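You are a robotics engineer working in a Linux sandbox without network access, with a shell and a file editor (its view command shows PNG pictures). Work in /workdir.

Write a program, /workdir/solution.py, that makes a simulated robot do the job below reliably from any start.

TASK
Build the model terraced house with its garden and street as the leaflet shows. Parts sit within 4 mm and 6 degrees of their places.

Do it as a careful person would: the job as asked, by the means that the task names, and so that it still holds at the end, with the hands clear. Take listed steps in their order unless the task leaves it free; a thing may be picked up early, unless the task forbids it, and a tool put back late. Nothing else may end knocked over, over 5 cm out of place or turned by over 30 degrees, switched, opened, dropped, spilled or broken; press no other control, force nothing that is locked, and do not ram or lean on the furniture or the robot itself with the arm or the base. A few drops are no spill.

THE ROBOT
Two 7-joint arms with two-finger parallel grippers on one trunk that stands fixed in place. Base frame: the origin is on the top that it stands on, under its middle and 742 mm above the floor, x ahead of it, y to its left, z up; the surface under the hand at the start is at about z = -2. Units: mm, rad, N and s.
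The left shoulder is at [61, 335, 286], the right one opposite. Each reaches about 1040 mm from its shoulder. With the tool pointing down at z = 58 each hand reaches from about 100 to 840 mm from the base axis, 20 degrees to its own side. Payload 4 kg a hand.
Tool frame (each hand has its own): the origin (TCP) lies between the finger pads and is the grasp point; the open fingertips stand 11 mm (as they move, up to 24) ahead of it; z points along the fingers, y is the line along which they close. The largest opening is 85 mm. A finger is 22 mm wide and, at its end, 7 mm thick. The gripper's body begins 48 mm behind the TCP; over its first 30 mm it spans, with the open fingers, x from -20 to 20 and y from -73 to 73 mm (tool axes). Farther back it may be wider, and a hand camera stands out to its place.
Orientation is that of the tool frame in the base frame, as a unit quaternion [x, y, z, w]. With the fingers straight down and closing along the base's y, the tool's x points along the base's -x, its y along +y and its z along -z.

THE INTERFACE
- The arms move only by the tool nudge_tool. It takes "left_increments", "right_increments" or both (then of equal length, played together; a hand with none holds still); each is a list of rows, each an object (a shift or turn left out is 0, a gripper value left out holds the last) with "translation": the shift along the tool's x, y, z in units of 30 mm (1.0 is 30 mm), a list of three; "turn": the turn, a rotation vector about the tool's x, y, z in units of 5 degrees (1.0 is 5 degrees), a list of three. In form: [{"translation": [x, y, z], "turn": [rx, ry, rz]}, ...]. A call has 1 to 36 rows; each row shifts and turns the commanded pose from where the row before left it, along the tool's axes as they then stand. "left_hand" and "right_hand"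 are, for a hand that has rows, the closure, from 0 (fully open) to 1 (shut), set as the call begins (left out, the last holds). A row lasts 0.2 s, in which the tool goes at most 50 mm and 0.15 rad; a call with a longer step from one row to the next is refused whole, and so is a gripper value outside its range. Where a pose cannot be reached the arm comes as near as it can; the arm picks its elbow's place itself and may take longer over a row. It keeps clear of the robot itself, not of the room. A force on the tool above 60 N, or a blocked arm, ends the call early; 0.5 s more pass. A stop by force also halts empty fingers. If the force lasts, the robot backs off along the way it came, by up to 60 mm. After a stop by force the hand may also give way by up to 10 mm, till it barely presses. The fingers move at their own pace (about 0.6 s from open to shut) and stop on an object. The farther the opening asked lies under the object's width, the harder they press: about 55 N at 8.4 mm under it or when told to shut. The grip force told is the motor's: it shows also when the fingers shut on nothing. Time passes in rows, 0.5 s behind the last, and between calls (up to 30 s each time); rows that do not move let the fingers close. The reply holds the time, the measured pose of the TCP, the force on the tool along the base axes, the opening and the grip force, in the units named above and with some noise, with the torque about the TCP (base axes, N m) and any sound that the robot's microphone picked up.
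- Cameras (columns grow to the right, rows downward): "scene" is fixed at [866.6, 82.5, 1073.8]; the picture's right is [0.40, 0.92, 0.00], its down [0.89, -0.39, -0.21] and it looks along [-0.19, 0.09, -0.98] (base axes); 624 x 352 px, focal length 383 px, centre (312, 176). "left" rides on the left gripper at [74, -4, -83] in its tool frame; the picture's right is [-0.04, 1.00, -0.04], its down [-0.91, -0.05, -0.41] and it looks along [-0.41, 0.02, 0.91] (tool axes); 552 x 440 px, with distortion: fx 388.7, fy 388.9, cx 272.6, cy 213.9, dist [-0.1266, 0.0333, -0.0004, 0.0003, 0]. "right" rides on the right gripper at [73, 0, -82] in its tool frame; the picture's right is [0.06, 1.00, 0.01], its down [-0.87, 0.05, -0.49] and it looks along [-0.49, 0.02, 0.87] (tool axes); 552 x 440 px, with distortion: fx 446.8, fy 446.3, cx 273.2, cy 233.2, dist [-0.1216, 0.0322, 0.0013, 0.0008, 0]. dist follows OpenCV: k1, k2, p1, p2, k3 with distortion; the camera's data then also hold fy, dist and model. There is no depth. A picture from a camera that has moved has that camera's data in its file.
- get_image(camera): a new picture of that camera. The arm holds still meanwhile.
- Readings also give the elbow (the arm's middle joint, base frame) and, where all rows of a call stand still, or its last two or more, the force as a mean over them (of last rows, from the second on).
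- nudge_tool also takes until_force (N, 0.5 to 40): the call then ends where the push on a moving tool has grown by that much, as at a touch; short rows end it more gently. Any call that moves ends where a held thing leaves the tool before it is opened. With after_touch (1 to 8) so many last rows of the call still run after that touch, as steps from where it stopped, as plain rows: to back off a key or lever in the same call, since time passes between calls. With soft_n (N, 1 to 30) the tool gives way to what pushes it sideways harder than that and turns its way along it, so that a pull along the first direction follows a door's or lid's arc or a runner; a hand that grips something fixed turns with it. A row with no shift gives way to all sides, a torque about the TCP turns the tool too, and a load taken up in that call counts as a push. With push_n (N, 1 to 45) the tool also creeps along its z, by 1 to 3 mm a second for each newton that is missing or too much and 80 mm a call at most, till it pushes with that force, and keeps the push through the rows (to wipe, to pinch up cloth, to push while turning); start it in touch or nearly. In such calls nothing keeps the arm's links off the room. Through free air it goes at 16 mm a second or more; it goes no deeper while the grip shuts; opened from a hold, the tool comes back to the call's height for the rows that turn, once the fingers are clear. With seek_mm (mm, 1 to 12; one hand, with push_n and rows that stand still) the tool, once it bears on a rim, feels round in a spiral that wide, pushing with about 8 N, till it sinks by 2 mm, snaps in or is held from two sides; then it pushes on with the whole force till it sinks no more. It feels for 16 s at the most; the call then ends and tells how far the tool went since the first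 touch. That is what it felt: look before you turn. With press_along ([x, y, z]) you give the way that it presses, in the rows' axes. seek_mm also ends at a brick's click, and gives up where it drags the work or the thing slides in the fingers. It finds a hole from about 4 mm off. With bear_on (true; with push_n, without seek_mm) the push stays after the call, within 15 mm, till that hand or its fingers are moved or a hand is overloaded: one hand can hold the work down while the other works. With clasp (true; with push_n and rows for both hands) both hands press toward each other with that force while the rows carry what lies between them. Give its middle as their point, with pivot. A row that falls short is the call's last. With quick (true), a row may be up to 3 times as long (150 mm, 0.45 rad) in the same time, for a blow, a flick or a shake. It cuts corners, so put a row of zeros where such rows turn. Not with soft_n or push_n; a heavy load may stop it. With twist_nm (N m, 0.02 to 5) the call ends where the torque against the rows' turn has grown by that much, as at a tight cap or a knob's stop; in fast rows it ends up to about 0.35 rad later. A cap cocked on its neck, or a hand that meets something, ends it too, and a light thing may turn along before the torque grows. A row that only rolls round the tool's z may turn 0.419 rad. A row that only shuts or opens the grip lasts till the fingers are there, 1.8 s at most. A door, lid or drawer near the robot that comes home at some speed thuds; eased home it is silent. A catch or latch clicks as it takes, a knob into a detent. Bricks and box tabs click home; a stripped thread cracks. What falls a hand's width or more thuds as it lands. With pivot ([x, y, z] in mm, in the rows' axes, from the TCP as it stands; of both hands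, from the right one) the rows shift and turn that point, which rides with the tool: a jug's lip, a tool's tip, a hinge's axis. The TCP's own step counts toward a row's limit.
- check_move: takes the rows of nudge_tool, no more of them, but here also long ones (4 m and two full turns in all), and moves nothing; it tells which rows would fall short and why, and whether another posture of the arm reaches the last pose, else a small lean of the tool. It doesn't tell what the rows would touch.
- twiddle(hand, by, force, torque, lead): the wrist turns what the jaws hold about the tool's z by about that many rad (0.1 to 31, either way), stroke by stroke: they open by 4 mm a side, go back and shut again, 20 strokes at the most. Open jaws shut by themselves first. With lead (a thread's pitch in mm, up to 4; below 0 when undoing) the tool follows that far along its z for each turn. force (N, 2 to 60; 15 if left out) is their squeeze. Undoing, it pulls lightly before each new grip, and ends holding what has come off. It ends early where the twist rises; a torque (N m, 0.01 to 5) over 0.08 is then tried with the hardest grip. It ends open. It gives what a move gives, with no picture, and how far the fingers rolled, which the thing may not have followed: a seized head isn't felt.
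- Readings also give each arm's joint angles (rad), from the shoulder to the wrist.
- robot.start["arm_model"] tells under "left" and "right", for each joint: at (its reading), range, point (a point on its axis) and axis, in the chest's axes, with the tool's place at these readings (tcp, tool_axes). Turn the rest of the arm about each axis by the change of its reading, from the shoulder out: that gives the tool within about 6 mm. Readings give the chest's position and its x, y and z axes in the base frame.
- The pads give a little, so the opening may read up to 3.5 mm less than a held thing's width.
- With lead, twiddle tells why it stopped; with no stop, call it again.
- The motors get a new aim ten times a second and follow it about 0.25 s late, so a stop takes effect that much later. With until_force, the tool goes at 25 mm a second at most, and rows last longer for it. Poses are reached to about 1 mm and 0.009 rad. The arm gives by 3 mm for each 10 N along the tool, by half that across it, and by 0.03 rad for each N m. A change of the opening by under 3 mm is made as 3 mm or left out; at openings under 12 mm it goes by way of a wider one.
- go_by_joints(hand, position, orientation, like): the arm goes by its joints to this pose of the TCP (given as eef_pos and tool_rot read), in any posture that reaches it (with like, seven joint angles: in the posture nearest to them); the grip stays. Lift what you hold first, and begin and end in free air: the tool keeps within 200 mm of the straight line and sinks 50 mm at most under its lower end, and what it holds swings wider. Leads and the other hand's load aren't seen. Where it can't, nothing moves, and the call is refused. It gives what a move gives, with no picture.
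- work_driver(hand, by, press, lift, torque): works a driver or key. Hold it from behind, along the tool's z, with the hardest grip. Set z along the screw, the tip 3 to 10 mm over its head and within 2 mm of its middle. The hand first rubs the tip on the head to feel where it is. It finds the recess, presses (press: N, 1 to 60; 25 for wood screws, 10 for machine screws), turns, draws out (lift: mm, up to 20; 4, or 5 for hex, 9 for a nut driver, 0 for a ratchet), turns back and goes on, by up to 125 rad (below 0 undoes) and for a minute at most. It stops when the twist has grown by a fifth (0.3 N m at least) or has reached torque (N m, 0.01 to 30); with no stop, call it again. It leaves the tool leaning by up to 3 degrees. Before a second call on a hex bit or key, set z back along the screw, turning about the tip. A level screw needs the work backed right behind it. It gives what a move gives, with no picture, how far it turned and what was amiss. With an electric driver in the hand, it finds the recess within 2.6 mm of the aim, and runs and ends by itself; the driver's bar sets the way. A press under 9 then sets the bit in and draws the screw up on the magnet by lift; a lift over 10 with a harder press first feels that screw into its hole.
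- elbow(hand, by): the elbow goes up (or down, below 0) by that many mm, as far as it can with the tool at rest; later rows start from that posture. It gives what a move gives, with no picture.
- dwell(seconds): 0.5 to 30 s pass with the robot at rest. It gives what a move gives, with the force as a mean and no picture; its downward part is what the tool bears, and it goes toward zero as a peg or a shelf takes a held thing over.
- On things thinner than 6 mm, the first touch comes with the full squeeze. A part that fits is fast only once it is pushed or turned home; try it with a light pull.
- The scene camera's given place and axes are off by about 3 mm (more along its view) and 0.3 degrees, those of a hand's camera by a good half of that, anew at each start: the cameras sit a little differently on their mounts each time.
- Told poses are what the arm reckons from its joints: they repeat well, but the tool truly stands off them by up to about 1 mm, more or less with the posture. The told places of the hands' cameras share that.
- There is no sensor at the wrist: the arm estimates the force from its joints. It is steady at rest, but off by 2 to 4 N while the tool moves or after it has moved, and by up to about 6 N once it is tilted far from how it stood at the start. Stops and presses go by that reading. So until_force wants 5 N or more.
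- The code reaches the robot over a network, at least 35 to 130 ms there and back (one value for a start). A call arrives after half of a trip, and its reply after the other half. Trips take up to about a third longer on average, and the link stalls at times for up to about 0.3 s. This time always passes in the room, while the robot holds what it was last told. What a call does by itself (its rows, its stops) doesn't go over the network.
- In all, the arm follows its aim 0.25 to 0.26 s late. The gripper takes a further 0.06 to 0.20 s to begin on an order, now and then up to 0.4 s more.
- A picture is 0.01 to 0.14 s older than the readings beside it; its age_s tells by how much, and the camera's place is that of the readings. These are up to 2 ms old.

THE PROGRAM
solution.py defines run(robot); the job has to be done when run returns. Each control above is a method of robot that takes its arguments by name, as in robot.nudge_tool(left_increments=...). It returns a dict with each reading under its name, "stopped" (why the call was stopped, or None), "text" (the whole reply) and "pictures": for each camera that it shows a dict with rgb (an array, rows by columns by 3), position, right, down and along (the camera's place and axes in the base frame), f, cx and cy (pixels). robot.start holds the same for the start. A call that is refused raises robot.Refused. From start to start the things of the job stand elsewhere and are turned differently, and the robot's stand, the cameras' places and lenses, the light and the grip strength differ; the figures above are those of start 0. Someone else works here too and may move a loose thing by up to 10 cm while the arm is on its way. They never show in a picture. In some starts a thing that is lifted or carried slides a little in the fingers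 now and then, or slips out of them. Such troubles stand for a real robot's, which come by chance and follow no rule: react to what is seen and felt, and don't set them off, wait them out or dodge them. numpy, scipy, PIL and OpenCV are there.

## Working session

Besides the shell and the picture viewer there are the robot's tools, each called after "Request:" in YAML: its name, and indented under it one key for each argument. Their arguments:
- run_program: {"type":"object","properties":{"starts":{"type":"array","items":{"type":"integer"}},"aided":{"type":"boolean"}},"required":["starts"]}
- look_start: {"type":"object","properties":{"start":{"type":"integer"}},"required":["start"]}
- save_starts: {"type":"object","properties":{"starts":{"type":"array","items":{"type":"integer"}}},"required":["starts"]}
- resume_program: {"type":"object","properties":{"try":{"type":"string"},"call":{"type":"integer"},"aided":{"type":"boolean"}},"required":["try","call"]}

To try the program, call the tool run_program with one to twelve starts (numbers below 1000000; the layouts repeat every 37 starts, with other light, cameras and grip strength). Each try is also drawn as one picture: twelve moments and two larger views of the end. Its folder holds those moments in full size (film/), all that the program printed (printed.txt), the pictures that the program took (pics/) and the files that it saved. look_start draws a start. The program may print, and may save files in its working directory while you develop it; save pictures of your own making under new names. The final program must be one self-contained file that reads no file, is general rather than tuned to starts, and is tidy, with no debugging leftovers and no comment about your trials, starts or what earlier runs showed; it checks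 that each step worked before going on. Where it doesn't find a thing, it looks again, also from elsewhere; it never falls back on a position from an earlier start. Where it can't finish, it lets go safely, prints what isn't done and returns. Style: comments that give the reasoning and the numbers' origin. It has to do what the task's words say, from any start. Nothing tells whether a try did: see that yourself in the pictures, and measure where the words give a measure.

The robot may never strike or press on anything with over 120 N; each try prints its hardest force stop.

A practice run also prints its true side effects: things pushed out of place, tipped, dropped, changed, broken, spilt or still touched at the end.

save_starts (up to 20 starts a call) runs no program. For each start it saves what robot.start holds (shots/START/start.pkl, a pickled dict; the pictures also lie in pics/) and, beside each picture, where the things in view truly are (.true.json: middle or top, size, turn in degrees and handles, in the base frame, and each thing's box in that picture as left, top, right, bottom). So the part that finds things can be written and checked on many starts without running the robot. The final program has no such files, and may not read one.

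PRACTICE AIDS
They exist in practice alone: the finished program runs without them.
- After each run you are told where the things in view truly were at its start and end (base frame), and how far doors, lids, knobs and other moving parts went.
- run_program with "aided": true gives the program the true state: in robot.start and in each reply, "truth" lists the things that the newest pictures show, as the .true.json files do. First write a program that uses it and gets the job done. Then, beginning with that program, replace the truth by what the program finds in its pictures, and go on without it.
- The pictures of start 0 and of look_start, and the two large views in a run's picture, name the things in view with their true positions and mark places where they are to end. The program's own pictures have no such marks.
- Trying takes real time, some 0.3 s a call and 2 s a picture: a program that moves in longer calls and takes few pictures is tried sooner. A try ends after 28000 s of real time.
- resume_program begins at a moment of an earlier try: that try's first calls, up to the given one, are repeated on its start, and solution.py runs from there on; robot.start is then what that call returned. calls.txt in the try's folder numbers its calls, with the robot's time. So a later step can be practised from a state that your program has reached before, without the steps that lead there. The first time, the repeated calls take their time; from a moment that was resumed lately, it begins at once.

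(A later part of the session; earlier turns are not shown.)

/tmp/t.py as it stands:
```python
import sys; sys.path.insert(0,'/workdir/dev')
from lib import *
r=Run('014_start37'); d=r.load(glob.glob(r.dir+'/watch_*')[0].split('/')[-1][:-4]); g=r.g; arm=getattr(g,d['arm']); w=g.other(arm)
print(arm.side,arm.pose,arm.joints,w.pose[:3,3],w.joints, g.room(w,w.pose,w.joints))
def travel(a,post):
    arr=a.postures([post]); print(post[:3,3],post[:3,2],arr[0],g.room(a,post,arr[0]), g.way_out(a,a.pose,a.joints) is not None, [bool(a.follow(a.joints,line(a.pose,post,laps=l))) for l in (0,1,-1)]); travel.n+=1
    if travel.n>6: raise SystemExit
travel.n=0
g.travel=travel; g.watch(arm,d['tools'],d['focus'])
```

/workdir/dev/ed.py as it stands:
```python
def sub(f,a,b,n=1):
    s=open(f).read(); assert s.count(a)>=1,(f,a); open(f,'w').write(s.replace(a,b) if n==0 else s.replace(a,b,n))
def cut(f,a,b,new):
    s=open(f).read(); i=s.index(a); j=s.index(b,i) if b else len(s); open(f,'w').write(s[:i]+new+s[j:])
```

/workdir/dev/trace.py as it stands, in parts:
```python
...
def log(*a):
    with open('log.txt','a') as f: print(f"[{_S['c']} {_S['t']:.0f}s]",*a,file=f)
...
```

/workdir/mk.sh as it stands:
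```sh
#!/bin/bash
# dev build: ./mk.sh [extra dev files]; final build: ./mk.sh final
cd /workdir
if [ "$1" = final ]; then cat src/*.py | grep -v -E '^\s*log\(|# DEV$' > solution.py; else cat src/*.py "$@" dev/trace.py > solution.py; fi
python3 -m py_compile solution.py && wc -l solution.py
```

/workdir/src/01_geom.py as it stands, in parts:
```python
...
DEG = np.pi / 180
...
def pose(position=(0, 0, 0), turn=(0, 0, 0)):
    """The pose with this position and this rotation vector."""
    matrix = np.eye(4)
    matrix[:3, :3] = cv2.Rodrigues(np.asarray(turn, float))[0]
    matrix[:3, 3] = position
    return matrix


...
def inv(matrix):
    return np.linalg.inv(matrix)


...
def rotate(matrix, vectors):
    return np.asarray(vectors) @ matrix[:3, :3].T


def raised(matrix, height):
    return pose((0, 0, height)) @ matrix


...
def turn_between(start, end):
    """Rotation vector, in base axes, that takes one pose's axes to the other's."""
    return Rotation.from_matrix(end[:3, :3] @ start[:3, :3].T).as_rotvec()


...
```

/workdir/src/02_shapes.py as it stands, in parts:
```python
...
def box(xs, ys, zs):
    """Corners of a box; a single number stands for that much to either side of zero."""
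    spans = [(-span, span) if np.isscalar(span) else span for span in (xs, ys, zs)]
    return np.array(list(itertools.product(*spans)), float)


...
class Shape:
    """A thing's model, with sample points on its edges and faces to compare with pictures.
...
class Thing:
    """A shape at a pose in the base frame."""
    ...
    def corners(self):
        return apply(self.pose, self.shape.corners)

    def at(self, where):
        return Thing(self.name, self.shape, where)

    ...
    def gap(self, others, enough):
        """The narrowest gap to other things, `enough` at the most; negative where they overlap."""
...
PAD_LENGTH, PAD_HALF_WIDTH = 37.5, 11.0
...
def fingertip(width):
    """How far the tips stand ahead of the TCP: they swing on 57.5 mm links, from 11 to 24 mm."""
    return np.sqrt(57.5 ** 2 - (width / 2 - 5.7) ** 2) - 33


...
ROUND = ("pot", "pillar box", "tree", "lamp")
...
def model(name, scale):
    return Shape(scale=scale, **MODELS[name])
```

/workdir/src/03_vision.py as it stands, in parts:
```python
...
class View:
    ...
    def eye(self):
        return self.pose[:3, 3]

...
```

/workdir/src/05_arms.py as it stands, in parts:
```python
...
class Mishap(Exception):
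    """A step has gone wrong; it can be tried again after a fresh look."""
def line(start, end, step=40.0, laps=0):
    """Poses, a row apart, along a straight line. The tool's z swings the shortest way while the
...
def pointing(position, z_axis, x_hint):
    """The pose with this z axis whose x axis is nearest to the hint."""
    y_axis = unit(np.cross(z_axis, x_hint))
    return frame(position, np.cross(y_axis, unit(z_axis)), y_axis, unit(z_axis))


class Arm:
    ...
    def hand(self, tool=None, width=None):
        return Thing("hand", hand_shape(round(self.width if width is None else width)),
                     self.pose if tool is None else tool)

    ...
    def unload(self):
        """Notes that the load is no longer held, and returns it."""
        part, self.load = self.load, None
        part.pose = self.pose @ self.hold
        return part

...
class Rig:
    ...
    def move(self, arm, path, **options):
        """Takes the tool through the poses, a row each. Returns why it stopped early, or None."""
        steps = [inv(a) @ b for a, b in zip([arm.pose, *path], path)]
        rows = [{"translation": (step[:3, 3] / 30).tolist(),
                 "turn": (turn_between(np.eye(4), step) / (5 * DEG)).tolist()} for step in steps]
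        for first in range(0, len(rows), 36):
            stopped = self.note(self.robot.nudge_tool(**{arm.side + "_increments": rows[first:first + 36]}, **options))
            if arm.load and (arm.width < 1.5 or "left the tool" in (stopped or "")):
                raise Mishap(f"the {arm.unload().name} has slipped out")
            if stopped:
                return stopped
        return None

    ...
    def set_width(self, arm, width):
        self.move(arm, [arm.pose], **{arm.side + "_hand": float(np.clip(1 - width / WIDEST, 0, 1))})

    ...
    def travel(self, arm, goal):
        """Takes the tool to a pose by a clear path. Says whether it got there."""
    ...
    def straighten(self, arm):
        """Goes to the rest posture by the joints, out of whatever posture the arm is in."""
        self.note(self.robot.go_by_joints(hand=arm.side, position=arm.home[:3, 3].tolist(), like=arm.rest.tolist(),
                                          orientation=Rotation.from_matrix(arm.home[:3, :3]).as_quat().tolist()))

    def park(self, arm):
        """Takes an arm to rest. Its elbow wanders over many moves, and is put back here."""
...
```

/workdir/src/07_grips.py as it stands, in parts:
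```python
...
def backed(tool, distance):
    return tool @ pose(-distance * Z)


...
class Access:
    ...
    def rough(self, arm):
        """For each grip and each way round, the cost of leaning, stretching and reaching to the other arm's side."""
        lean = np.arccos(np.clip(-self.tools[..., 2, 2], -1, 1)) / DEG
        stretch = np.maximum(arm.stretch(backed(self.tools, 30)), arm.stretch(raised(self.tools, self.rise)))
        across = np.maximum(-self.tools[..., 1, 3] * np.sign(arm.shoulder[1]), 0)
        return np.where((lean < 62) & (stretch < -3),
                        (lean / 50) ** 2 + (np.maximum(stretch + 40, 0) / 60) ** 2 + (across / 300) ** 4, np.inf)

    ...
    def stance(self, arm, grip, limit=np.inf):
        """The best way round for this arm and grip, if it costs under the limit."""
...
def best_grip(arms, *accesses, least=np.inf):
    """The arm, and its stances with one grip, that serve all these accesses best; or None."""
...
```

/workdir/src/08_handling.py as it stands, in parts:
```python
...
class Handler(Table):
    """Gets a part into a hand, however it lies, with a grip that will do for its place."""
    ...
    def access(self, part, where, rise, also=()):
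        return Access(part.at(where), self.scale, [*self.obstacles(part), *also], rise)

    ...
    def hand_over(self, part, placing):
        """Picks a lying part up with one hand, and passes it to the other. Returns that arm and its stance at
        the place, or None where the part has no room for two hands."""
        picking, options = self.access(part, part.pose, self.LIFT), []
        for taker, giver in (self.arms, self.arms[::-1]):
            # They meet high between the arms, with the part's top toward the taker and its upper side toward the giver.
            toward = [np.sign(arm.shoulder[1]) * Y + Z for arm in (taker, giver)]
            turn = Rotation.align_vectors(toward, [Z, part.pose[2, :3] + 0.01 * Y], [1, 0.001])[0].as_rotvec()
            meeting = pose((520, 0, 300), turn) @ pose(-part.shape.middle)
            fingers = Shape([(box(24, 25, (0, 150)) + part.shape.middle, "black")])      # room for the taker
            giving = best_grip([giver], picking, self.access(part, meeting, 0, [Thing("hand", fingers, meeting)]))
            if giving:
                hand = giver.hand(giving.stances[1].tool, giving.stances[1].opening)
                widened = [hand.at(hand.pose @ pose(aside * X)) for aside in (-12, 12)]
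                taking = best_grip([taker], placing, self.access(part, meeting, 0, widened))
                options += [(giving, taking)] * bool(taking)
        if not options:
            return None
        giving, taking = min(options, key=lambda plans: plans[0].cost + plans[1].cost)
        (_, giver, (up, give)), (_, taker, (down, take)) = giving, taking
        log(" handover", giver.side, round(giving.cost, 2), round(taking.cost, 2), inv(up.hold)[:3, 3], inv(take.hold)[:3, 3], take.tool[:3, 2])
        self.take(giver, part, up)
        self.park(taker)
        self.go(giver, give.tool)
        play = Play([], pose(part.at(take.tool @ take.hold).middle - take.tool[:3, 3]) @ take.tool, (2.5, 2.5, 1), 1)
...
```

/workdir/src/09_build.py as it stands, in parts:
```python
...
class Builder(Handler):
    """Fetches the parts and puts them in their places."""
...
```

```bash
cd /workdir && python3 - <<'E'
import sys; sys.path.insert(0,'dev')
from ed import *
f='src/07_grips.py'
sub(f,'''        return np.where((lean < 62) & (stretch < -3),
''','''        # The fingers close nearly level, and their tips stay above what the part rests on, unless it is in the air.
        slopes, widths = np.abs(self.tools[..., 2, :3]), self.widths[:, None]
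        tips = (self.tools[..., 2, 3] - PAD_HALF_WIDTH * slopes[..., 0] - (widths / 2 + 7) * slopes[..., 1]
                - fingertip(widths) * slopes[..., 2])
        above = (tips > self.part.corners[:, 2].min()) & (slopes[..., 1] < (0.2 if self.part.name in ROUND else 1))
        return np.where((lean < 62) & (stretch < -3) & (above | (self.rise == 0)),
''')
sub(f,"# The fingers close nearly level, and their tips stay above what the part rests on, unless it is in the air.","# The tips stay above what the part rests on, unless it is in the air. On a round part they close level.")
E
cd dev; timeout 500 python3 p3.py 019_start38 'pot|tree|pill|lamp' > ../tmp/o1.txt & timeout 500 python3 p3.py 019_start38 'rail|wall' > ../tmp/o.txt; wait; cat ../tmp/o1.txt ../tmp/o.txt
```

```text
13 pot: rest 0.0 (4s); rest 0.0 (3s); fetc 1.5 (2s); fetc 1.5 (2s); rest 1.4 (4s); rest 0.0 (6s); 
14 pot: rest 0.0 (6s); fetc 1.5 (1s); fetc 1.5 (1s); rest 0.2 (8s); rest 0.0 (4s); rest 0.0 (6s); 
17 tree: fetc 1.0 (3s); rest 0.2 (11s); fetc 1.0 (2s); fetc 1.5 (5s); fetc 2.0 (5s); rest 0.2 (11s); 
18 pillar box: fetc 0.7 (1s); rest 0.0 (15s); fetc 0.9 (2s); fetc 0.7 (1s); rest 0.0 (12s); fetc 0.6 (1s); 
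19 lamp: fetc 0.9 (8s); fetc 0.5 (11s); fetc 1.2 (8s); fetc 0.7 (7s); fetc 0.9 (8s); fetc 0.5 (9s); 
0 plain wall: FAIL [ 654. -339.   -0.] [-0.3 -0.9  0. ] (2s); FAIL [ 622. -372.   -0.] [0.7 0.7 0. ] (1s); FAIL [ 563. -351.   -0.] [ 0.2 -1.   0. ] (1s); FAIL [ 542. -341.   -0.] [-0.1 -1.   0. ] (1s); FAIL [ 659. -255.   -0.] [-0.9 -0.4  0. ] (1s); FAIL [ 669. -242.   -0.] [-0.2 -1.   0. ] (1s); 
1 plain wall: FAIL [ 304. -300.   -7.] [ 1.  -0.3  0. ] (2s); FAIL [ 393. -362.   -0.] [-0.8  0.5  0. ] (1s); FAIL [ 338. -285.   -0.] [1.  0.3 0. ] (1s); FAIL [ 350. -331.   -0.] [ 0.7 -0.7  0. ] (1s); FAIL [ 333. -291.   -0.] [-0.7 -0.7  0. ] (1s); FAIL [ 366. -330.   -0.] [-0.1 -1.   0. ] (1s); 
2 door wall: hand 0.1 (2s); FAIL [715.  -7.  -0.] [-1.  -0.2  0. ] (0s); hand 0.6 (1s); hand 0.0 (1s); hand 0.1 (1s); FAIL [ 339. -172.   -0.] [-1.  -0.1  0. ] (0s); 
3 yard wall: hand 0.0 (1s); hand 0.0 (0s); FAIL [ 309. -157.   -7.] [-1.   0.1  0. ] (0s); hand 0.1 (0s); hand 1.0 (0s); hand 0.3 (0s); 
7 plain wall: FAIL [ 543. -346.   -0.] [0.1 1.  0. ] (0s); FAIL [ 674. -283.   -0.] [0.5 0.9 0. ] (0s); FAIL [ 549. -372.   -0.] [ 0.3 -1.   0. ] (0s); FAIL [ 478. -353.   -0.] [-0.9 -0.4  0. ] (0s); FAIL [ 585. -366.   -0.] [-0.9 -0.4  0. ] (0s); FAIL [ 510. -345.   -0.] [0.6 0.8 0. ] (0s); 
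8 plain wall: FAIL [ 470. -371.   -0.] [-0.1  1.   0. ] (0s); FAIL [ 451. -345.   -0.] [-0.6 -0.8  0. ] (0s); FAIL [ 511. -214.   -0.] [ 0.4 -0.9  0. ] (0s); FAIL [ 507. -346.   -0.] [ 0.2 -1.   0. ] (0s); FAIL [ 519. -361.   -0.] [-0.2 -1.   0. ] (0s); FAIL [ 509. -412.   -7.] [-0.6 -0.8  0. ] (0s); 
9 window wall: hand 0.2 (0s); hand 0.0 (0s); hand 0.0 (0s); hand 0.1 (0s); hand 0.0 (0s); hand 0.2 (0s); 
10 window wall: hand 0.4 (0s); hand 0.0 (0s); hand 0.0 (0s); hand 0.0 (0s); hand 0.1 (0s); hand 0.1 (0s); 
15 railing: rest 0.0 (8s); rest 0.0 (1s); rest 0.0 (0s); rest 0.0 (0s); rest 0.0 (1s); fetc 1.1 (1s); 
16 railing: fetc 0.4 (2s); rest 0.0 (3s); rest 0.0 (2s); rest 0.0 (2s); fetc 0.4 (3s); fetc 0.4 (3s); 
```

```bash
cd /workdir && cat > dev/e9.py <<'E'

def run(robot):
    g=Builder(robot)
    for a in g.arms: g.straighten(a)
    taker,giver=g.left,g.right
    part=Thing('plain wall',model('plain wall',0.96),np.eye(4))
    toward = [np.sign(arm.shoulder[1]) * Y + Z for arm in (taker, giver)]
    turn = Rotation.align_vectors(toward, [Z, Y], [1, 0.001])[0].as_rotvec()
    M = pose((520, 0, 300), turn) @ pose(-part.shape.middle)
    g.set_width(giver,62); g.set_width(taker,20)
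    for lean in (0,30):
      for cam in (1,-1):
        z=rotate(pose(turn=lean*DEG*Z),-Y); z[0]=-abs(z[0])
        G=M@pointing(np.array([35,-1,31.2])-fingertip(62)*z,z,cam*X)
        if not g.travel(giver,G): log('no giver',lean,cam); continue
        for cam2 in (1,-1):
            T=lambda x: M@pointing(np.array([x,0,62.4-15+fingertip(4)]),-Z,cam2*X)
            if not g.travel(taker,backed(T(-60),90)): log('no taker',cam2); continue
            for x in (-60,-40,-30,-20,-10,0):
                path=[backed(T(x),90)]+line(backed(T(x),90),T(x),10)
                steps = [inv(a) @ b for a, b in zip([taker.pose, *path], path)]
                rows = [{"translation": (s[:3, 3] / 30).tolist(),"turn": (turn_between(np.eye(4), s) / (5 * DEG)).tolist()} for s in steps]
                r=robot.r.check_move(left_increments=rows)
                log(lean,cam,cam2,x,'gap',round(taker.hand(T(x)).gap([giver.hand()],60),1),r['text'][:260].replace('\n',' | '))
        g.park(taker); g.set_width(taker,20)
E
./mk.sh dev/e9.py
```

```text
2177 solution.py
```

Request:
run_program:
  starts: [38]
  aided: true

```text
start 38: the program ran to its end; ended at 121 s after 92 calls; force stops 0; side effects: none; picture: runs/021_start38/film.png
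truly, at the start (base frame, mm): model house plot middle [507.0, 91.0, 66.0], turned 99.0 degrees; yard wall middle [521.0, -133.0, 30.0], turned -104.0 degrees; front door wall middle [471.0, -132.0, 30.0], turned 85.0 degrees; two window wall middle [385.0, -143.0, 30.0], turned -92.0 degrees; two window wall middle [592.0, -130.0, 30.0], turned 73.0 degrees; plain brick wall middle [507.0, -277.0, 30.0], turned -110.0 degrees; plain brick wall middle [578.0, -284.0, 30.0], turned 90.0 degrees; plain brick wall middle [404.0, -274.0, 30.0], turned -97.0 degrees; plain brick wall middle [485.0, -256.0, 30.0], turned -106.0 degrees; bay window middle [632.0, 256.0, 21.0], turned -75.0 degrees; bay roof middle [582.0, 316.0, 4.0], turned 75.0 degrees; slate roof middle [393.0, 324.0, 39.0], turned -148.0 degrees; chimney stack middle [516.0, 361.0, 11.0], turned -59.0 degrees; chimney pot middle [507.0, -54.0, 8.0], turned 32.0 degrees; chimney pot middle [662.0, 33.0, 8.0], turned -74.0 degrees; tiled path middle [649.0, 525.0, -3.0], turned -179.0 degrees
truly, at the end (base frame, mm): model house plot middle [507.0, 91.0, 66.0], turned 99.0 degrees; yard wall middle [521.0, -133.0, 30.0], turned -104.0 degrees; front door wall middle [471.0, -132.0, 30.0], turned 85.0 degrees; two window wall middle [385.0, -143.0, 30.0], turned -92.0 degrees; two window wall middle [592.0, -130.0, 30.0], turned 73.0 degrees; plain brick wall middle [507.0, -277.0, 30.0], turned -110.0 degrees; plain brick wall middle [578.0, -284.0, 30.0], turned 90.0 degrees; plain brick wall middle [404.0, -274.0, 30.0], turned -97.0 degrees; plain brick wall middle [485.0, -256.0, 30.0], turned -106.0 degrees; bay window middle [632.0, 256.0, 21.0], turned -75.0 degrees; bay roof middle [582.0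, 316.0, 4.0], turned 75.0 degrees; slate roof middle [393.0, 324.0, 39.0], turned -148.0 degrees; chimney stack middle [516.0, 361.0, 11.0], turned -59.0 degrees; chimney pot middle [507.0, -54.0, 8.0], turned 32.0 degrees; chimney pot middle [662.0, 33.0, 8.0], turned -74.0 degrees; tiled path middle [649.0, 525.0, -3.0], turned -179.0 degrees
real 79 cpu 2 sim 121 pics 0
```

```bash
cd /workdir && cut -c1-250 runs/021_start38/log.txt | head -14
```

```text
[8 30s] 0 1 1 -60 gap 40.0 every row is in reach
[8 30s] 0 1 1 -40 gap 43.0 every row is in reach
[8 30s] 0 1 1 -30 gap 34.0 every row is in reach
[8 30s] 0 1 1 -20 gap 26.7 every row is in reach
[8 30s] 0 1 1 -10 gap 17.4 every row is in reach
[8 30s] 0 1 1 0 gap 8.3 every row is in reach
[10 37s] 0 1 -1 -60 gap 52.0 every row is in reach
[10 37s] 0 1 -1 -40 gap 42.9 every row is in reach
[10 37s] 0 1 -1 -30 gap 34.0 every row is in reach
[10 37s] 0 1 -1 -20 gap 26.7 every row is in reach
[10 37s] 0 1 -1 -10 gap 17.4 every row is in reach
[10 37s] 0 1 -1 0 gap 8.3 every row is in reach
[18 56s] 0 -1 1 -60 gap 45.1 every row is in reach
[18 56s] 0 -1 1 -40 gap 42.3 every row is in reach
```

```bash
cd /workdir && grep -v "every row" runs/021_start38/log.txt | cut -c1-250; python3 - <<'E'
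import sys; sys.path.insert(0,'dev')
from ed import *
f='src/08_handling.py'
cut(f,'        for taker, giver in (self.arms','        if not options:','''        for (taker, giver), aside in itertools.product((self.arms, self.arms[::-1]), (0, -9, 9)):
            # They meet high between the arms, with the part's top toward the taker and its upper side toward the giver.
            toward = [np.sign(arm.shoulder[1]) * Y + Z for arm in (taker, giver)]
            turn = Rotation.align_vectors(toward, [Z, part.pose[2, :3] + 0.01 * Y], [1, 0.001])[0].as_rotvec()
            meeting = pose((520, 0, 300), turn) @ pose(-part.shape.middle)
            kept_free = Shape([(box(19, 25, (0, 150)) + part.shape.middle + aside * X, "black")])
            giving = best_grip([giver], picking, self.access(part, meeting, 0, [Thing("hand", kept_free, meeting)]))
            if giving:
                hand = giver.hand(giving.stances[1].tool, giving.stances[1].opening)
                # The two arms' reckonings differ by up to 4 mm.
                either = [hand.at(pose(error * meeting[:3, 0]) @ hand.pose) for error in (-5, 5)]
                taking = best_grip([taker], placing, self.access(part, meeting, 0, either))
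                options += [(giving, taking)] * bool(taking)
''')
E
cd dev; timeout 500 python3 p3.py 019_start38 'wall' > ../tmp/o1.txt & timeout 500 python3 p3.py 019_start40 'wall' > ../tmp/o.txt; wait; cat ../tmp/o1.txt ../tmp/o.txt
```

```text
0 plain wall: hand 0.0 (7s); hand 0.0 (6s); hand 1.9 (4s); hand 1.3 (5s); hand 0.0 (5s); hand 0.0 (6s); 
1 plain wall: hand 1.5 (10s); hand 0.2 (6s); hand 0.9 (8s); hand 0.3 (8s); hand 0.6 (7s); hand 0.8 (6s); 
2 door wall: hand 0.1 (4s); FAIL [715.  -7.  -0.] [-1.  -0.2  0. ] (0s); hand 0.5 (2s); hand 0.0 (2s); hand 0.0 (5s); FAIL [ 339. -172.   -0.] [-1.  -0.1  0. ] (0s); 
3 yard wall: hand 0.0 (2s); hand 0.0 (1s); FAIL [ 309. -157.   -7.] [-1.   0.1  0. ] (0s); hand 0.2 (1s); hand 0.1 (1s); hand 0.0 (1s); 
7 plain wall: hand 1.7 (1s); hand 0.0 (2s); hand 0.0 (1s); hand 0.0 (1s); hand 0.0 (1s); hand 0.0 (1s); 
8 plain wall: hand 0.0 (1s); hand 0.0 (1s); hand 0.5 (1s); hand 0.8 (1s); hand 0.0 (1s); hand 0.0 (1s); 
9 window wall: hand 0.2 (1s); hand 0.0 (1s); hand 0.0 (1s); hand 0.2 (1s); hand 0.2 (1s); hand 0.3 (1s); 
10 window wall: hand 0.3 (1s); hand 0.0 (1s); hand 0.1 (1s); hand 0.0 (0s); hand 0.0 (1s); hand 0.1 (1s); 
0 plain wall: hand 0.0 (5s); hand 0.4 (6s); hand 0.0 (6s); hand 0.0 (4s); hand 0.0 (6s); hand 0.0 (4s); 
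1 plain wall: hand 0.0 (6s); hand 0.0 (7s); hand 0.3 (4s); hand 0.0 (7s); hand 0.0 (5s); hand 0.1 (6s); 
2 door wall: FAIL [788. -24.  -4.] [-1.  -0.2  0. ] (1s); hand 0.0 (3s); FAIL [783. -14.  -4.] [ 1.  -0.1  0. ] (0s); FAIL [ 827. -153.   -4.] [ 0.8 -0.5  0. ] (0s); hand 0.0 (2s); hand 1.6 (1s); 
3 yard wall: FAIL [ 379. -256.    3.] [0.4 0.9 0. ] (1s); FAIL [ 351. -221.   -4.] [ 0.4 -0.9  0. ] (0s); FAIL [ 258. -365.   -4.] [ 0.3 -1.   0. ] (1s); FAIL [ 379. -240.   -4.] [-1.  -0.3  0. ] (0s); FAIL [ 360. -216.    3.] [ 0.4 -0.9  0. ] (0s); FAIL [ 389. -246.    3.] [0.9 0.4 0. ] (0s); 
7 plain wall: hand 0.2 (1s); hand 1.9 (0s); hand 0.0 (1s); hand 0.5 (0s); hand 0.3 (1s); FAIL [ 733. -228.    3.] [-1.   0.1  0. ] (0s); 
8 plain wall: hand 0.1 (0s); hand 0.0 (1s); hand 0.0 (1s); hand 0.1 (1s); hand 1.0 (1s); hand 0.6 (2s); 
9 window wall: hand 0.2 (2s); hand 0.5 (2s); hand 1.0 (1s); hand 0.4 (1s); hand 0.0 (0s); hand 0.5 (0s); 
10 window wall: FAIL [722. -61.   3.] [-1.  -0.1  0. ] (0s); hand 0.0 (0s); hand 0.6 (0s); hand 0.1 (1s); hand 1.4 (0s); FAIL [722. -88.   3.] [0.5 0.9 0. ] (0s); 
```

```bash
cd /workdir && cat > dev/topple.py <<'E'

# dev: topple some parts on purpose, to practise the recovery
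_take=Handler.take; _done=set()
def _take2(self,arm,part,stance):
    k=len(self.built)
    if k in _done or k not in TOPPLE: return _take(self,arm,part,stance)
    _done.add(k); self.LIFT=8.0
    try: _take(self,arm,part,stance)
    finally: del self.LIFT
    P=arm.pose@arm.hold; rnd=np.random.default_rng(int(abs(P[0,3])*10))
    ax=P[:3,0] if 'wall' in part.name else arm.pose[:3,1]
    ang={'pot':45,'pillar box':32,'tree':20,'lamp':20}.get(part.name,8)
    T=pose(P[:3,3]+(0 if 'wall' in part.name else 8)*Z,rnd.choice([-1,1])*ang*DEG*ax)@pose(-P[:3,3])@arm.pose
    self.move(arm,line(arm.pose,T,5)+[T],until_force=8); arm.unload(); self.set_width(arm,stance.opening)
    self.move(arm,line(arm.pose,raised(arm.pose,40),20)); log('TOPPLED')
    raise Mishap('toppled on purpose')
Handler.take=_take2
E
echo "TOPPLE=(0,2,8,9,13,17,18,19)" > tmp/t.py; ./mk.sh dev/topple.py tmp/t.py
```

```text
2171 solution.py
```

Request:
run_program:
  starts: [37,41,42,43]
  aided: true

```text
start 37: the program ran to its end; ended at 1714 s after 1277 calls; force stops 0; side effects: none; picture: runs/022_start37/film.png
truly, at the start (base frame, mm): model house plot middle [550.0, 170.0, 77.0], turned 92.0 degrees; yard wall middle [582.0, -46.0, 38.0], turned -83.0 degrees; front door wall middle [542.0, -31.0, 38.0], turned 104.0 degrees; two window wall middle [455.0, -53.0, 38.0], turned -88.0 degrees; two window wall middle [670.0, -47.0, 38.0], turned 92.0 degrees; plain brick wall middle [602.0, -196.0, 38.0], turned -88.0 degrees; plain brick wall middle [674.0, -194.0, 38.0], turned 91.0 degrees; plain brick wall middle [459.0, -208.0, 38.0], turned -90.0 degrees; plain brick wall middle [509.0, -196.0, 38.0], turned -93.0 degrees; bay window middle [652.0,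 384.0, 29.0], turned -177.0 degrees; bay roof middle [600.0, 341.0, 12.0], turned -134.0 degrees; slate roof middle [443.0, 411.0, 49.0], turned 76.0 degrees; chimney stack middle [651.0, 515.0, 18.0], turned -149.0 degrees; chimney pot middle [635.0, -127.0, 16.0], turned 169.0 degrees; chimney pot middle [720.0, 243.0, 16.0], turned -144.0 degrees; tiled path middle [706.0, 531.0, 11.0], turned 171.0 degrees
truly, at the end (base frame, mm): model house plot middle [550.0, 170.0, 77.0], turned 92.0 degrees; yard wall middle [582.0, -46.0, 38.0], turned -83.0 degrees; front door wall middle [522.0, -35.0, 20.0], turned 94.0 degrees; two window wall middle [455.0, -53.0, 38.0], turned -88.0 degrees; two window wall middle [670.0, -47.0, 38.0], turned 92.0 degrees; plain brick wall middle [602.0, -196.0, 38.0], turned -88.0 degrees; plain brick wall middle [512.0, 100.0, 50.0], turned 2.0 degrees; plain brick wall middle [507.0, 238.0, 50.0], turned -178.0 degrees; plain brick wall middle [544.0, -197.0, 19.0], turned -89.0 degrees; bay window middle [652.0, 384.0, 29.0], turned -177.0 degrees; bay roof middle [600.0, 341.0, 12.0], turned -134.0 degrees; slate roof middle [443.0, 411.0, 49.0], turned 76.0 degrees; chimney stack middle [651.0, 515.0, 18.0], turned -149.0 degrees; chimney pot middle [635.0, -127.0, 16.0], turned 169.0 degrees; chimney pot middle [720.0, 243.0, 16.0], turned -144.0 degrees; tiled path middle [706.0, 531.0, 11.0], turned 171.0 degrees
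Not finished: the door wall does not stay put. Not in place: door wall, yard wall, path, bay window, bay roof, plain wall, plain wall, window wall, window wall, roof, stack, pot, pot, railing, railing, tree, pillar box, lamp.
real 2150 cpu 437 sim 1714 pics 285

start 41: the program ran to its end; ended at 852 s after 666 calls; force stops 0; side effects: none; picture: runs/022_start41/film.png
truly, at the start (base frame, mm): model house plot middle [520.0, 175.0, 68.0], turned 85.0 degrees; yard wall middle [475.0, -56.0, 32.0], turned -90.0 degrees; front door wall middle [574.0, -54.0, 32.0], turned -100.0 degrees; two window wall middle [407.0, -45.0, 32.0], turned -94.0 degrees; two window wall middle [617.0, -54.0, 32.0], turned -94.0 degrees; plain brick wall middle [578.0, -179.0, 32.0], turned -76.0 degrees; plain brick wall middle [620.0, -196.0, 32.0], turned -94.0 degrees; plain brick wall middle [397.0, -201.0, 32.0], turned -89.0 degrees; plain brick wall middle [467.0, -198.0, 32.0], turned -88.0 degrees; bay window middle [704.0, 52.0, 23.0], turned -33.0 degrees; bay roof middle [610.0, 356.0, 6.0], turned 165.0 degrees; slate roof middle [498.0, 409.0, 42.0], turned 145.0 degrees; chimney stack middle [607.0, 464.0, 12.0], turned -15.0 degrees; chimney pot middle [678.0, 203.0, 10.0], turned 60.0 degrees; chimney pot middle [658.0, 180.0, 10.0], turned 99.0 degrees; tiled path middle [709.0, 541.0, 6.0], turned 10.0 degrees
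truly, at the end (base frame, mm): model house plot middle [520.0, 175.0, 68.0], turned 85.0 degrees; yard wall middle [476.0, -56.0, 32.0], turned -90.0 degrees; front door wall middle [560.0, -53.0, 14.0], turned -92.0 degrees; two window wall middle [408.0, -45.0, 32.0], turned -94.0 degrees; two window wall middle [618.0, -54.0, 32.0], turned -94.0 degrees; plain brick wall middle [592.0, -182.0, 9.0], turned -93.0 degrees; plain brick wall middle [477.0, 113.0, 43.0], turned 175.0 degrees; plain brick wall middle [397.0, -201.0, 32.0], turned -89.0 degrees; plain brick wall middle [488.0, 244.0, 43.0], turned 175.0 degrees; bay window middle [704.0, 53.0, 23.0], turned -32.0 degrees; bay roof middle [611.0, 356.0, 6.0], turned 165.0 degrees; slate roof middle [498.0, 409.0, 42.0], turned 145.0 degrees; chimney stack middle [607.0, 464.0, 12.0], turned -15.0 degrees; chimney pot middle [678.0, 203.0, 10.0], turned 60.0 degrees; chimney pot middle [659.0, 180.0, 10.0], turned 99.0 degrees; tiled path middle [709.0, 541.0, 6.0], turned 10.0 degrees
Not finished: no hand can bring the door wall to its place. Not in place: door wall, yard wall, path, bay window, bay roof, plain wall, plain wall, window wall, window wall, roof, stack, pot, pot, railing, railing, tree, pillar box, lamp.
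real 961 cpu 164 sim 852 pics 144

start 42: the program ran to its end; ended at 1868 s after 1303 calls; force stops 0; side effects: none; picture: runs/022_start42/film.png
truly, at the start (base frame, mm): model house plot middle [537.0, 52.0, 77.0], turned 85.0 degrees; yard wall middle [495.0, -147.0, 38.0], turned 84.0 degrees; front door wall middle [400.0, -141.0, 38.0], turned -96.0 degrees; two window wall middle [623.0, -176.0, 38.0], turned -97.0 degrees; two window wall middle [567.0, -154.0, 38.0], turned 84.0 degrees; plain brick wall middle [524.0, -300.0, 38.0], turned -85.0 degrees; plain brick wall middle [639.0, -306.0, 38.0], turned -99.0 degrees; plain brick wall middle [393.0, -304.0, 38.0], turned -87.0 degrees; plain brick wall middle [495.0, -275.0, 38.0], turned -92.0 degrees; bay window middle [651.0, 201.0, 28.0], turned -35.0 degrees; bay roof middle [710.0, 257.0, 11.0], turned -175.0 degrees; slate roof middle [515.0, 319.0, 49.0], turned 111.0 degrees; chimney stack middle [632.0, 338.0, 17.0], turned 44.0 degrees; chimney pot middle [688.0, 76.0, 15.0], turned -2.0 degrees; chimney pot middle [671.0, 17.0, 15.0], turned -34.0 degrees; tiled path middle [737.0, 426.0, 10.0], turned -95.0 degrees
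truly, at the end (base frame, mm): model house plot middle [537.0, 52.0, 77.0], turned 85.0 degrees; yard wall middle [448.0, 60.0, 50.0], turned -95.0 degrees; front door wall middle [546.0, 51.0, 50.0], turned 85.0 degrees; two window wall middle [623.0, -176.0, 38.0], turned -97.0 degrees; two window wall middle [567.0, -154.0, 38.0], turned 84.0 degrees; plain brick wall middle [504.0, 125.0, 115.0], turned 175.0 degrees; plain brick wall middle [605.0, -305.0, 17.0], turned -96.0 degrees; plain brick wall middle [503.0, 125.0, 50.0], turned 175.0 degrees; plain brick wall middle [491.0, -14.0, 50.0], turned 175.0 degrees; bay window middle [564.0, 76.0, 40.0], turned -95.0 degrees; bay roof middle [565.0, 76.0, 69.0], turned 85.0 degrees; slate roof middle [515.0, 319.0, 49.0], turned 111.0 degrees; chimney stack middle [632.0, 338.0, 17.0], turned 44.0 degrees; chimney pot middle [688.0, 76.0, 15.0], turned -2.0 degrees; chimney pot middle [672.0, 17.0, 15.0], turned -34.0 degrees; tiled path middle [569.0, 15.0, 22.0], turned -95.0 degrees
Not finished: no hand can bring the plain wall to its place. Not in place: plain wall, window wall, window wall, roof, stack, pot, pot, railing, railing, tree, pillar box, lamp.
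real 2532 cpu 284 sim 1868 pics 264

start 43: the program ran to its end; ended at 3324 s after 2464 calls; force stops 0; side effects: none; picture: runs/022_start43/film.png
truly, at the start (base frame, mm): model house plot middle [516.0, 40.0, 73.0], turned 82.0 degrees; yard wall middle [493.0, -193.0, 34.0], turned 88.0 degrees; front door wall middle [539.0, -183.0, 34.0], turned -91.0 degrees; two window wall middle [422.0, -190.0, 34.0], turned 88.0 degrees; two window wall middle [612.0, -192.0, 34.0], turned -86.0 degrees; plain brick wall middle [536.0, -349.0, 34.0], turned -99.0 degrees; plain brick wall middle [603.0, -357.0, 34.0], turned -75.0 degrees; plain brick wall middle [404.0, -343.0, 34.0], turned -94.0 degrees; plain brick wall middle [506.0, -332.0, 34.0], turned -103.0 degrees; bay window middle [553.0, 191.0, 25.0], turned -5.0 degrees; bay roof middle [665.0, 14.0, 7.0], turned -13.0 degrees; slate roof middle [404.0, 273.0, 45.0], turned 177.0 degrees; chimney stack middle [587.0, 345.0, 14.0], turned -107.0 degrees; chimney pot middle [677.0, -254.0, 11.0], turned -119.0 degrees; chimney pot middle [621.0, 207.0, 11.0], turned -161.0 degrees; tiled path middle [631.0, 450.0, 7.0], turned 176.0 degrees
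truly, at the end (base frame, mm): model house plot middle [523.0, 32.0, 73.0], turned 82.0 degrees; yard wall middle [436.0, 45.0, 46.0], turned -98.0 degrees; front door wall middle [572.0, -185.0, 16.0], turned -91.0 degrees; two window wall middle [533.0, 30.0, 46.0], turned -98.0 degrees; two window wall middle [596.0, -191.0, 13.0], turned -92.0 degrees; plain brick wall middle [475.0, -31.0, 110.0], turned -8.0 degrees; plain brick wall middle [494.0, 106.0, 110.0], turned 172.0 degrees; plain brick wall middle [474.0, -31.0, 46.0], turned 172.0 degrees; bay window middle [552.0, 55.0, 37.0], turned 82.0 degrees; bay roof middle [553.0, 55.0, 65.0], turned 82.0 degrees; slate roof middle [404.0, 273.0, 45.0], turned 177.0 degrees; chimney stack middle [587.0, 344.0, 14.0], turned -107.0 degrees; chimney pot middle [678.0, -254.0, 11.0], turned -119.0 degrees; chimney pot middle [621.0, 207.0, 11.0], turned -161.0 degrees; tiled path middle [554.0, -6.0, 19.0], turned 82.0 degrees; garden railing middle [682.0, 131.0, 17.0], turned 140.0 degrees
Not finished: the fingers did not get a proper hold of the window wall. Not in place: window wall, window wall, roof, stack, pot, pot, railing, railing, tree, pillar box, lamp.
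real 5408 cpu 642 sim 3324 pics 555
```

```bash
cd /workdir && python3 sm.py '022*' | sed 's/MISHAP toppled on purpose/TOP/; s/MISHAP the fingers did not get a proper hold of th/NOHOLD/; s/MISHAP no hand can bring[a-z ]*/NOPLAN /' | cut -c1-210 | awk '{k=$2} {c[FILENAME k]++} /^#/{delete c} c[FILENAME k]<=7'
```

```text
# 022_start37

87 plainW: rv1.1 L w4 c0.2/0.3 hv1.2(2.2) TOP F1.31
155 plainW: rv1.1 L w4 c0.2/0.4 hv1.2(2.0) M36 M(0.2,-0.0,0.9;0° 7/6 6/5) lo0.1 ip1.25
196 plainW: rv1.0 R w4 c0.0/0.5 hv1.1(0.8) M44 M(0.5,0.0,0.2;0° 6/6 6/5) lo1.0 ip1.16
234 doorW: rv1.0 L w4 c0.0/0.3 hv1.2(1.0) TOP F0.95
302 doorW: rv1.2 NOPLAN F0.98
358 doorW: rv0.2 F0.97 rv0.1 F0.98 rv0.1 F0.96 rv0.1 F0.95 rv0.1 F0.96 MISHAP the door wall does not stay put
510 doorW: rv0.1 F0.98 rv0.2 F0.94 rv0.1 F0.96 rv0.1 F0.97 rv0.2 F0.95 MISHAP the door wall does not stay put
663 doorW: rv0.2 F1.01 rv0.1 F0.7 rv0.0 F0.48 F0.91 rv0.1 F0.96 rv0.1 F0.96 MISHAP the door wall does not stay put
841 doorW: rv0.1 F0.95 rv0.1 F0.97 rv0.1 F1.0 rv0.1 F0.96 rv0.1 F0.95 MISHAP the door wall does not stay put
994 doorW: rv0.1 F0.96 rv0.1 F0.99 rv0.1 F0.98 rv0.1 F0.96 rv0.1 F0.96 MISHAP the door wall does not stay put
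# 022_start41

87 plainW: rv1.1 L w4 c0.2/0.4 hv1.2(0.8) TOP F1.15
155 plainW: rv1.2 L w4 c0.2/0.7 hv1.2(0.7) M36 M(-0.9,0.2,0.7;0° 6/6 6/5) lo0.3 ip1.17
195 plainW: rv0.6 F0.86 rv1.1 R w4 c0.0/0.4 hv1.0(1.0) M50 M M(0.4,-0.1,0.2;0° 5/5 6/5) lo0.2 ip1.17
265 doorW: rv1.1 L w4 c0.0/0.1 hv1.1(0.2) TOP F1.36
333 doorW: rv1.3 NOPLAN F1.35
387 doorW: rv1.3 NOPLAN F1.32
442 doorW: rv1.3 NOPLAN F1.34
496 doorW: rv1.3 NOPLAN F1.37
551 doorW: rv1.3 NOPLAN F1.36
605 doorW: rv1.3 NOPLAN F1.34
# 022_start42

87 plainW: rv1.1 R w4 c0.0/0.3 hv1.1(0.5) TOP F1.34
154 plainW: rv1.0 R w4 c0.1/0.6 hv1.1(0.9) M36 M(0.5,-0.1,0.1;0° 4/5 7/4) lo-0.0 ip1.12
195 plainW: rv1.1 R w4 c0.2/0.2 hv1.1(0.7) MISHAP the plain wall has slipped out rv0.5 F1.25
259 plainW: rv1.1 R w4 c0.0/0.3 hv1.2(0.4) M57 M(-0.8,0.1,0.5;0° 5/6 6/4) lo0.0 ip1.17
297 doorW: rv1.1 R w4 c0.0/0.2 hv1.1(0.3) TOP F1.27
366 doorW: rv1.2 NOPLAN F1.31
422 doorW: rv1.3 handover left 3.92 1.15 [36.82 17.05 32.37] [-8.17 hv1.2(0.2) hv0.7(0.8) M91 M(-0.0,-0.3,-0.7;0° 7/8 6/4) lo0.5 ip0.83
480 yardW: rv1.1 R w4 c0.0/0.0 hv1.1(0.0) M99 M(0.0,0.1,-0.4;0° 6/5 6/4) lo-0.4 ip1.18
517 path: rv1.3 L w26 c0.1/0.2 hv1.4(0.4) MISHAP there is no clear way for the left arm lo0.8 F1.2
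597 path: rv1.2 R w26 c0.1/0.4 hv1.3(0.5) M120 M(-0.1,0.0,0.1;0° 7/3 6/6) lo0.2 ip1.05
634 bay window: rv1.0 L w48 c0.1/2.4 hv1.1(0.7) MISHAP the bay window has slipped out ip0.00 F0.31 F0.97
722 bay window: rv0.9 restage [651.54 415.26  16.72] [-0.98 -0.21  0.  ] hv1.0(0.9) lo-0.5 rv0.8 restage [673.23 -97.45   4.59] [0. 0. 1.] left hv1.1(1.6) lo1.0 rv1.0 L w48 c0.3/1.5 hv1.1(1.8) M150 M(-0.2,0.0,0
805 bay roof: rv1.2 L w52 c0.1/1.6 hv0.9(0.4) M158 M(-0.2,0.0,0.2;0° 8/3 4/5) lo0.1 ip1.04
840 plainW: rv0.5 F0.96 rv1.3 handover right 3.66 1.17 [26.86 17.05 32.37] [-6.7 hv1.4(0.9) hv0.8(1.4) M173 M(-0.0,0.1,0.6;0° 5/6 4/4) lo0.7 ip1.23
918 plainW: rv0.8 NOPLAN F1.36
972 plainW: rv1.3 NOPLAN F1.37
# 022_start43

166 plainW: rv1.1 R w4 c0.0/0.5 hv1.2(0.4) TOP F1.24
233 plainW: rv0.6 R w4 c0.0/0.5 hv0.7(1.9) NOHOLD F0.33 F1.26
320 plainW: rv1.0 R w4 c0.0/0.4 hv1.2(0.3) M73 M(-0.7,0.1,0.5;0° 6/6 6/6) lo0.8 ip0.95
358 plainW: rv1.1 R w4 c0.0/0.4 hv1.2(0.6) M81 M(-0.3,0.0,1.0;0° 7/6 6/6) lo0.8 ip1.12
396 doorW: rv1.0 R w4 c0.0/0.3 hv1.0(0.2) TOP F1.03
463 doorW: rv1.1 R w4 c0.0/0.3 hv1.2(0.6) M102 M(-0.6,-1.0,-4.9;0° 5/1 6/5) lo78.2 lo73.7 lo28.4 lo11.2 lo11.1 M M M(-0.6,-0.9,-0.9;0° 4/0 6/5) lo55.1 lo14.9 lo14.9 M M(-0.5,-1.0,-5.1;0° 5/1 6/5) lo87.7 lo85.8 
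858 doorW: rv1.1 R w4 c0.0/0.0 hv1.1(0.4) M206 M(-0.1,-0.1,1.0;0° 6/1 6/5) lo1.4 ip0.61
894 yardW: rv1.1 R w4 c0.0/0.1 hv1.2(0.6) M214 M M(-0.1,0.7,-7.0;0° 6/5 6/6) lo-1.7 ip1.09
935 path: rv1.2 L w26 c0.0/0.3 hv1.4(0.9) M224 M(0.3,-0.0,0.6;0° 8/3 6/4) lo-0.1 ip1.08
969 bay window: rv1.0 restage [560.47 254.36   1.16] [0. 0. 1.] left hv1.1(0.3) lo0.4 rv0.9 L w48 c0.1/1.6 hv1.1(1.0) M234 M(0.1,0.0,0.5;0° 8/6 6/5) lo0.0 ip1.00
1026 bay roof: rvwindow0.3 rv1.2 F0.46 F0.86 rv1.1 restage [559.48 254.5    1.16] [0. 0. 1.] left hv1.2(0.5) lo0.1 rv1.2 L w52 c0.1/1.6 hv1.0(1.4) M255 M(0.1,0.0,0.5;0° 7/3 6/5) lo0.1 ip1.15
1137 plainW: rv1.1 R w4 c0.0/0.0 hv1.2(0.8) M263 M M(-0.2,0.0,-7.1;1° 7/6 6/5) lo1.5 ip1.00
1176 plainW: rv1.3 handover right 3.32 1.17 [-28.15 -15.02  32.22] [- hv1.2(0.9) TOP F1.34
1243 plainW: rv1.3 handover right 3.45 1.18 [-26.75 -16.03  32.22] [- hv1.4(0.5) hv0.8(1.4) M287 M(-0.8,0.1,0.5;1° 5/6 6/4) lo0.3 ip1.14
1297 windowW: rv0.9 rv0.3 F0.94 rv0.9 rv0.3 F0.99 rv0.9 rv0.3 F0.97 rv0.9 rv0.3 F0.98 rv0.9 rv0.2 F0.94 MISHAP the window wall does not stay put rv0.3 F1.07 F0.94
1476 windowW: rv1.0 rv0.3 F0.96 rv1.0 rv0.3 F0.95 rv1.0 rv0.3 F0.98 rv1.0 rv0.3 F0.98 rv1.0 rv0.3 F0.98 MISHAP the window wall does not stay put rv0.3 F1.06 F0.98
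1655 windowW: rv1.1 rv0.3 F0.94 rv1.0 rv0.3 F0.94 rv1.0 rv0.3 F0.97 rv1.0 rv0.3 F0.95 rv1.0 rv0.3 F0.96 MISHAP the window wall does not stay put rv0.3 F1.07 F0.97
1834 windowW: rv1.0 rv0.3 F0.93 rv1.0 rv0.3 F0.96 rv1.0 rv0.3 F0.96 rv1.0 rv0.3 F0.98 rv1.0 rv0.3 F0.94 MISHAP the window wall does not stay put rv0.3 F1.05 F1.0
2013 windowW: rv1.0 rv0.3 F0.94 rv1.0 rv0.3 F0.89 rv1.0 rv0.3 F0.93 rv1.0 rv0.3 F0.94 rv1.0 rv0.3 F1.0 MISHAP the window wall does not stay put rv0.3 F1.07 F0.64
2193 windowW: rv1.1 R w4 c0.0/0.0 hv1.2(0.4) TOP F1.03
2260 windowW: rv0.1 F0.68 rv0.5 R w4 c1.4/0.1 hv0.2(3.4) MISHAP the window wall is not where it was F0.62 F0.59 F0.92
```

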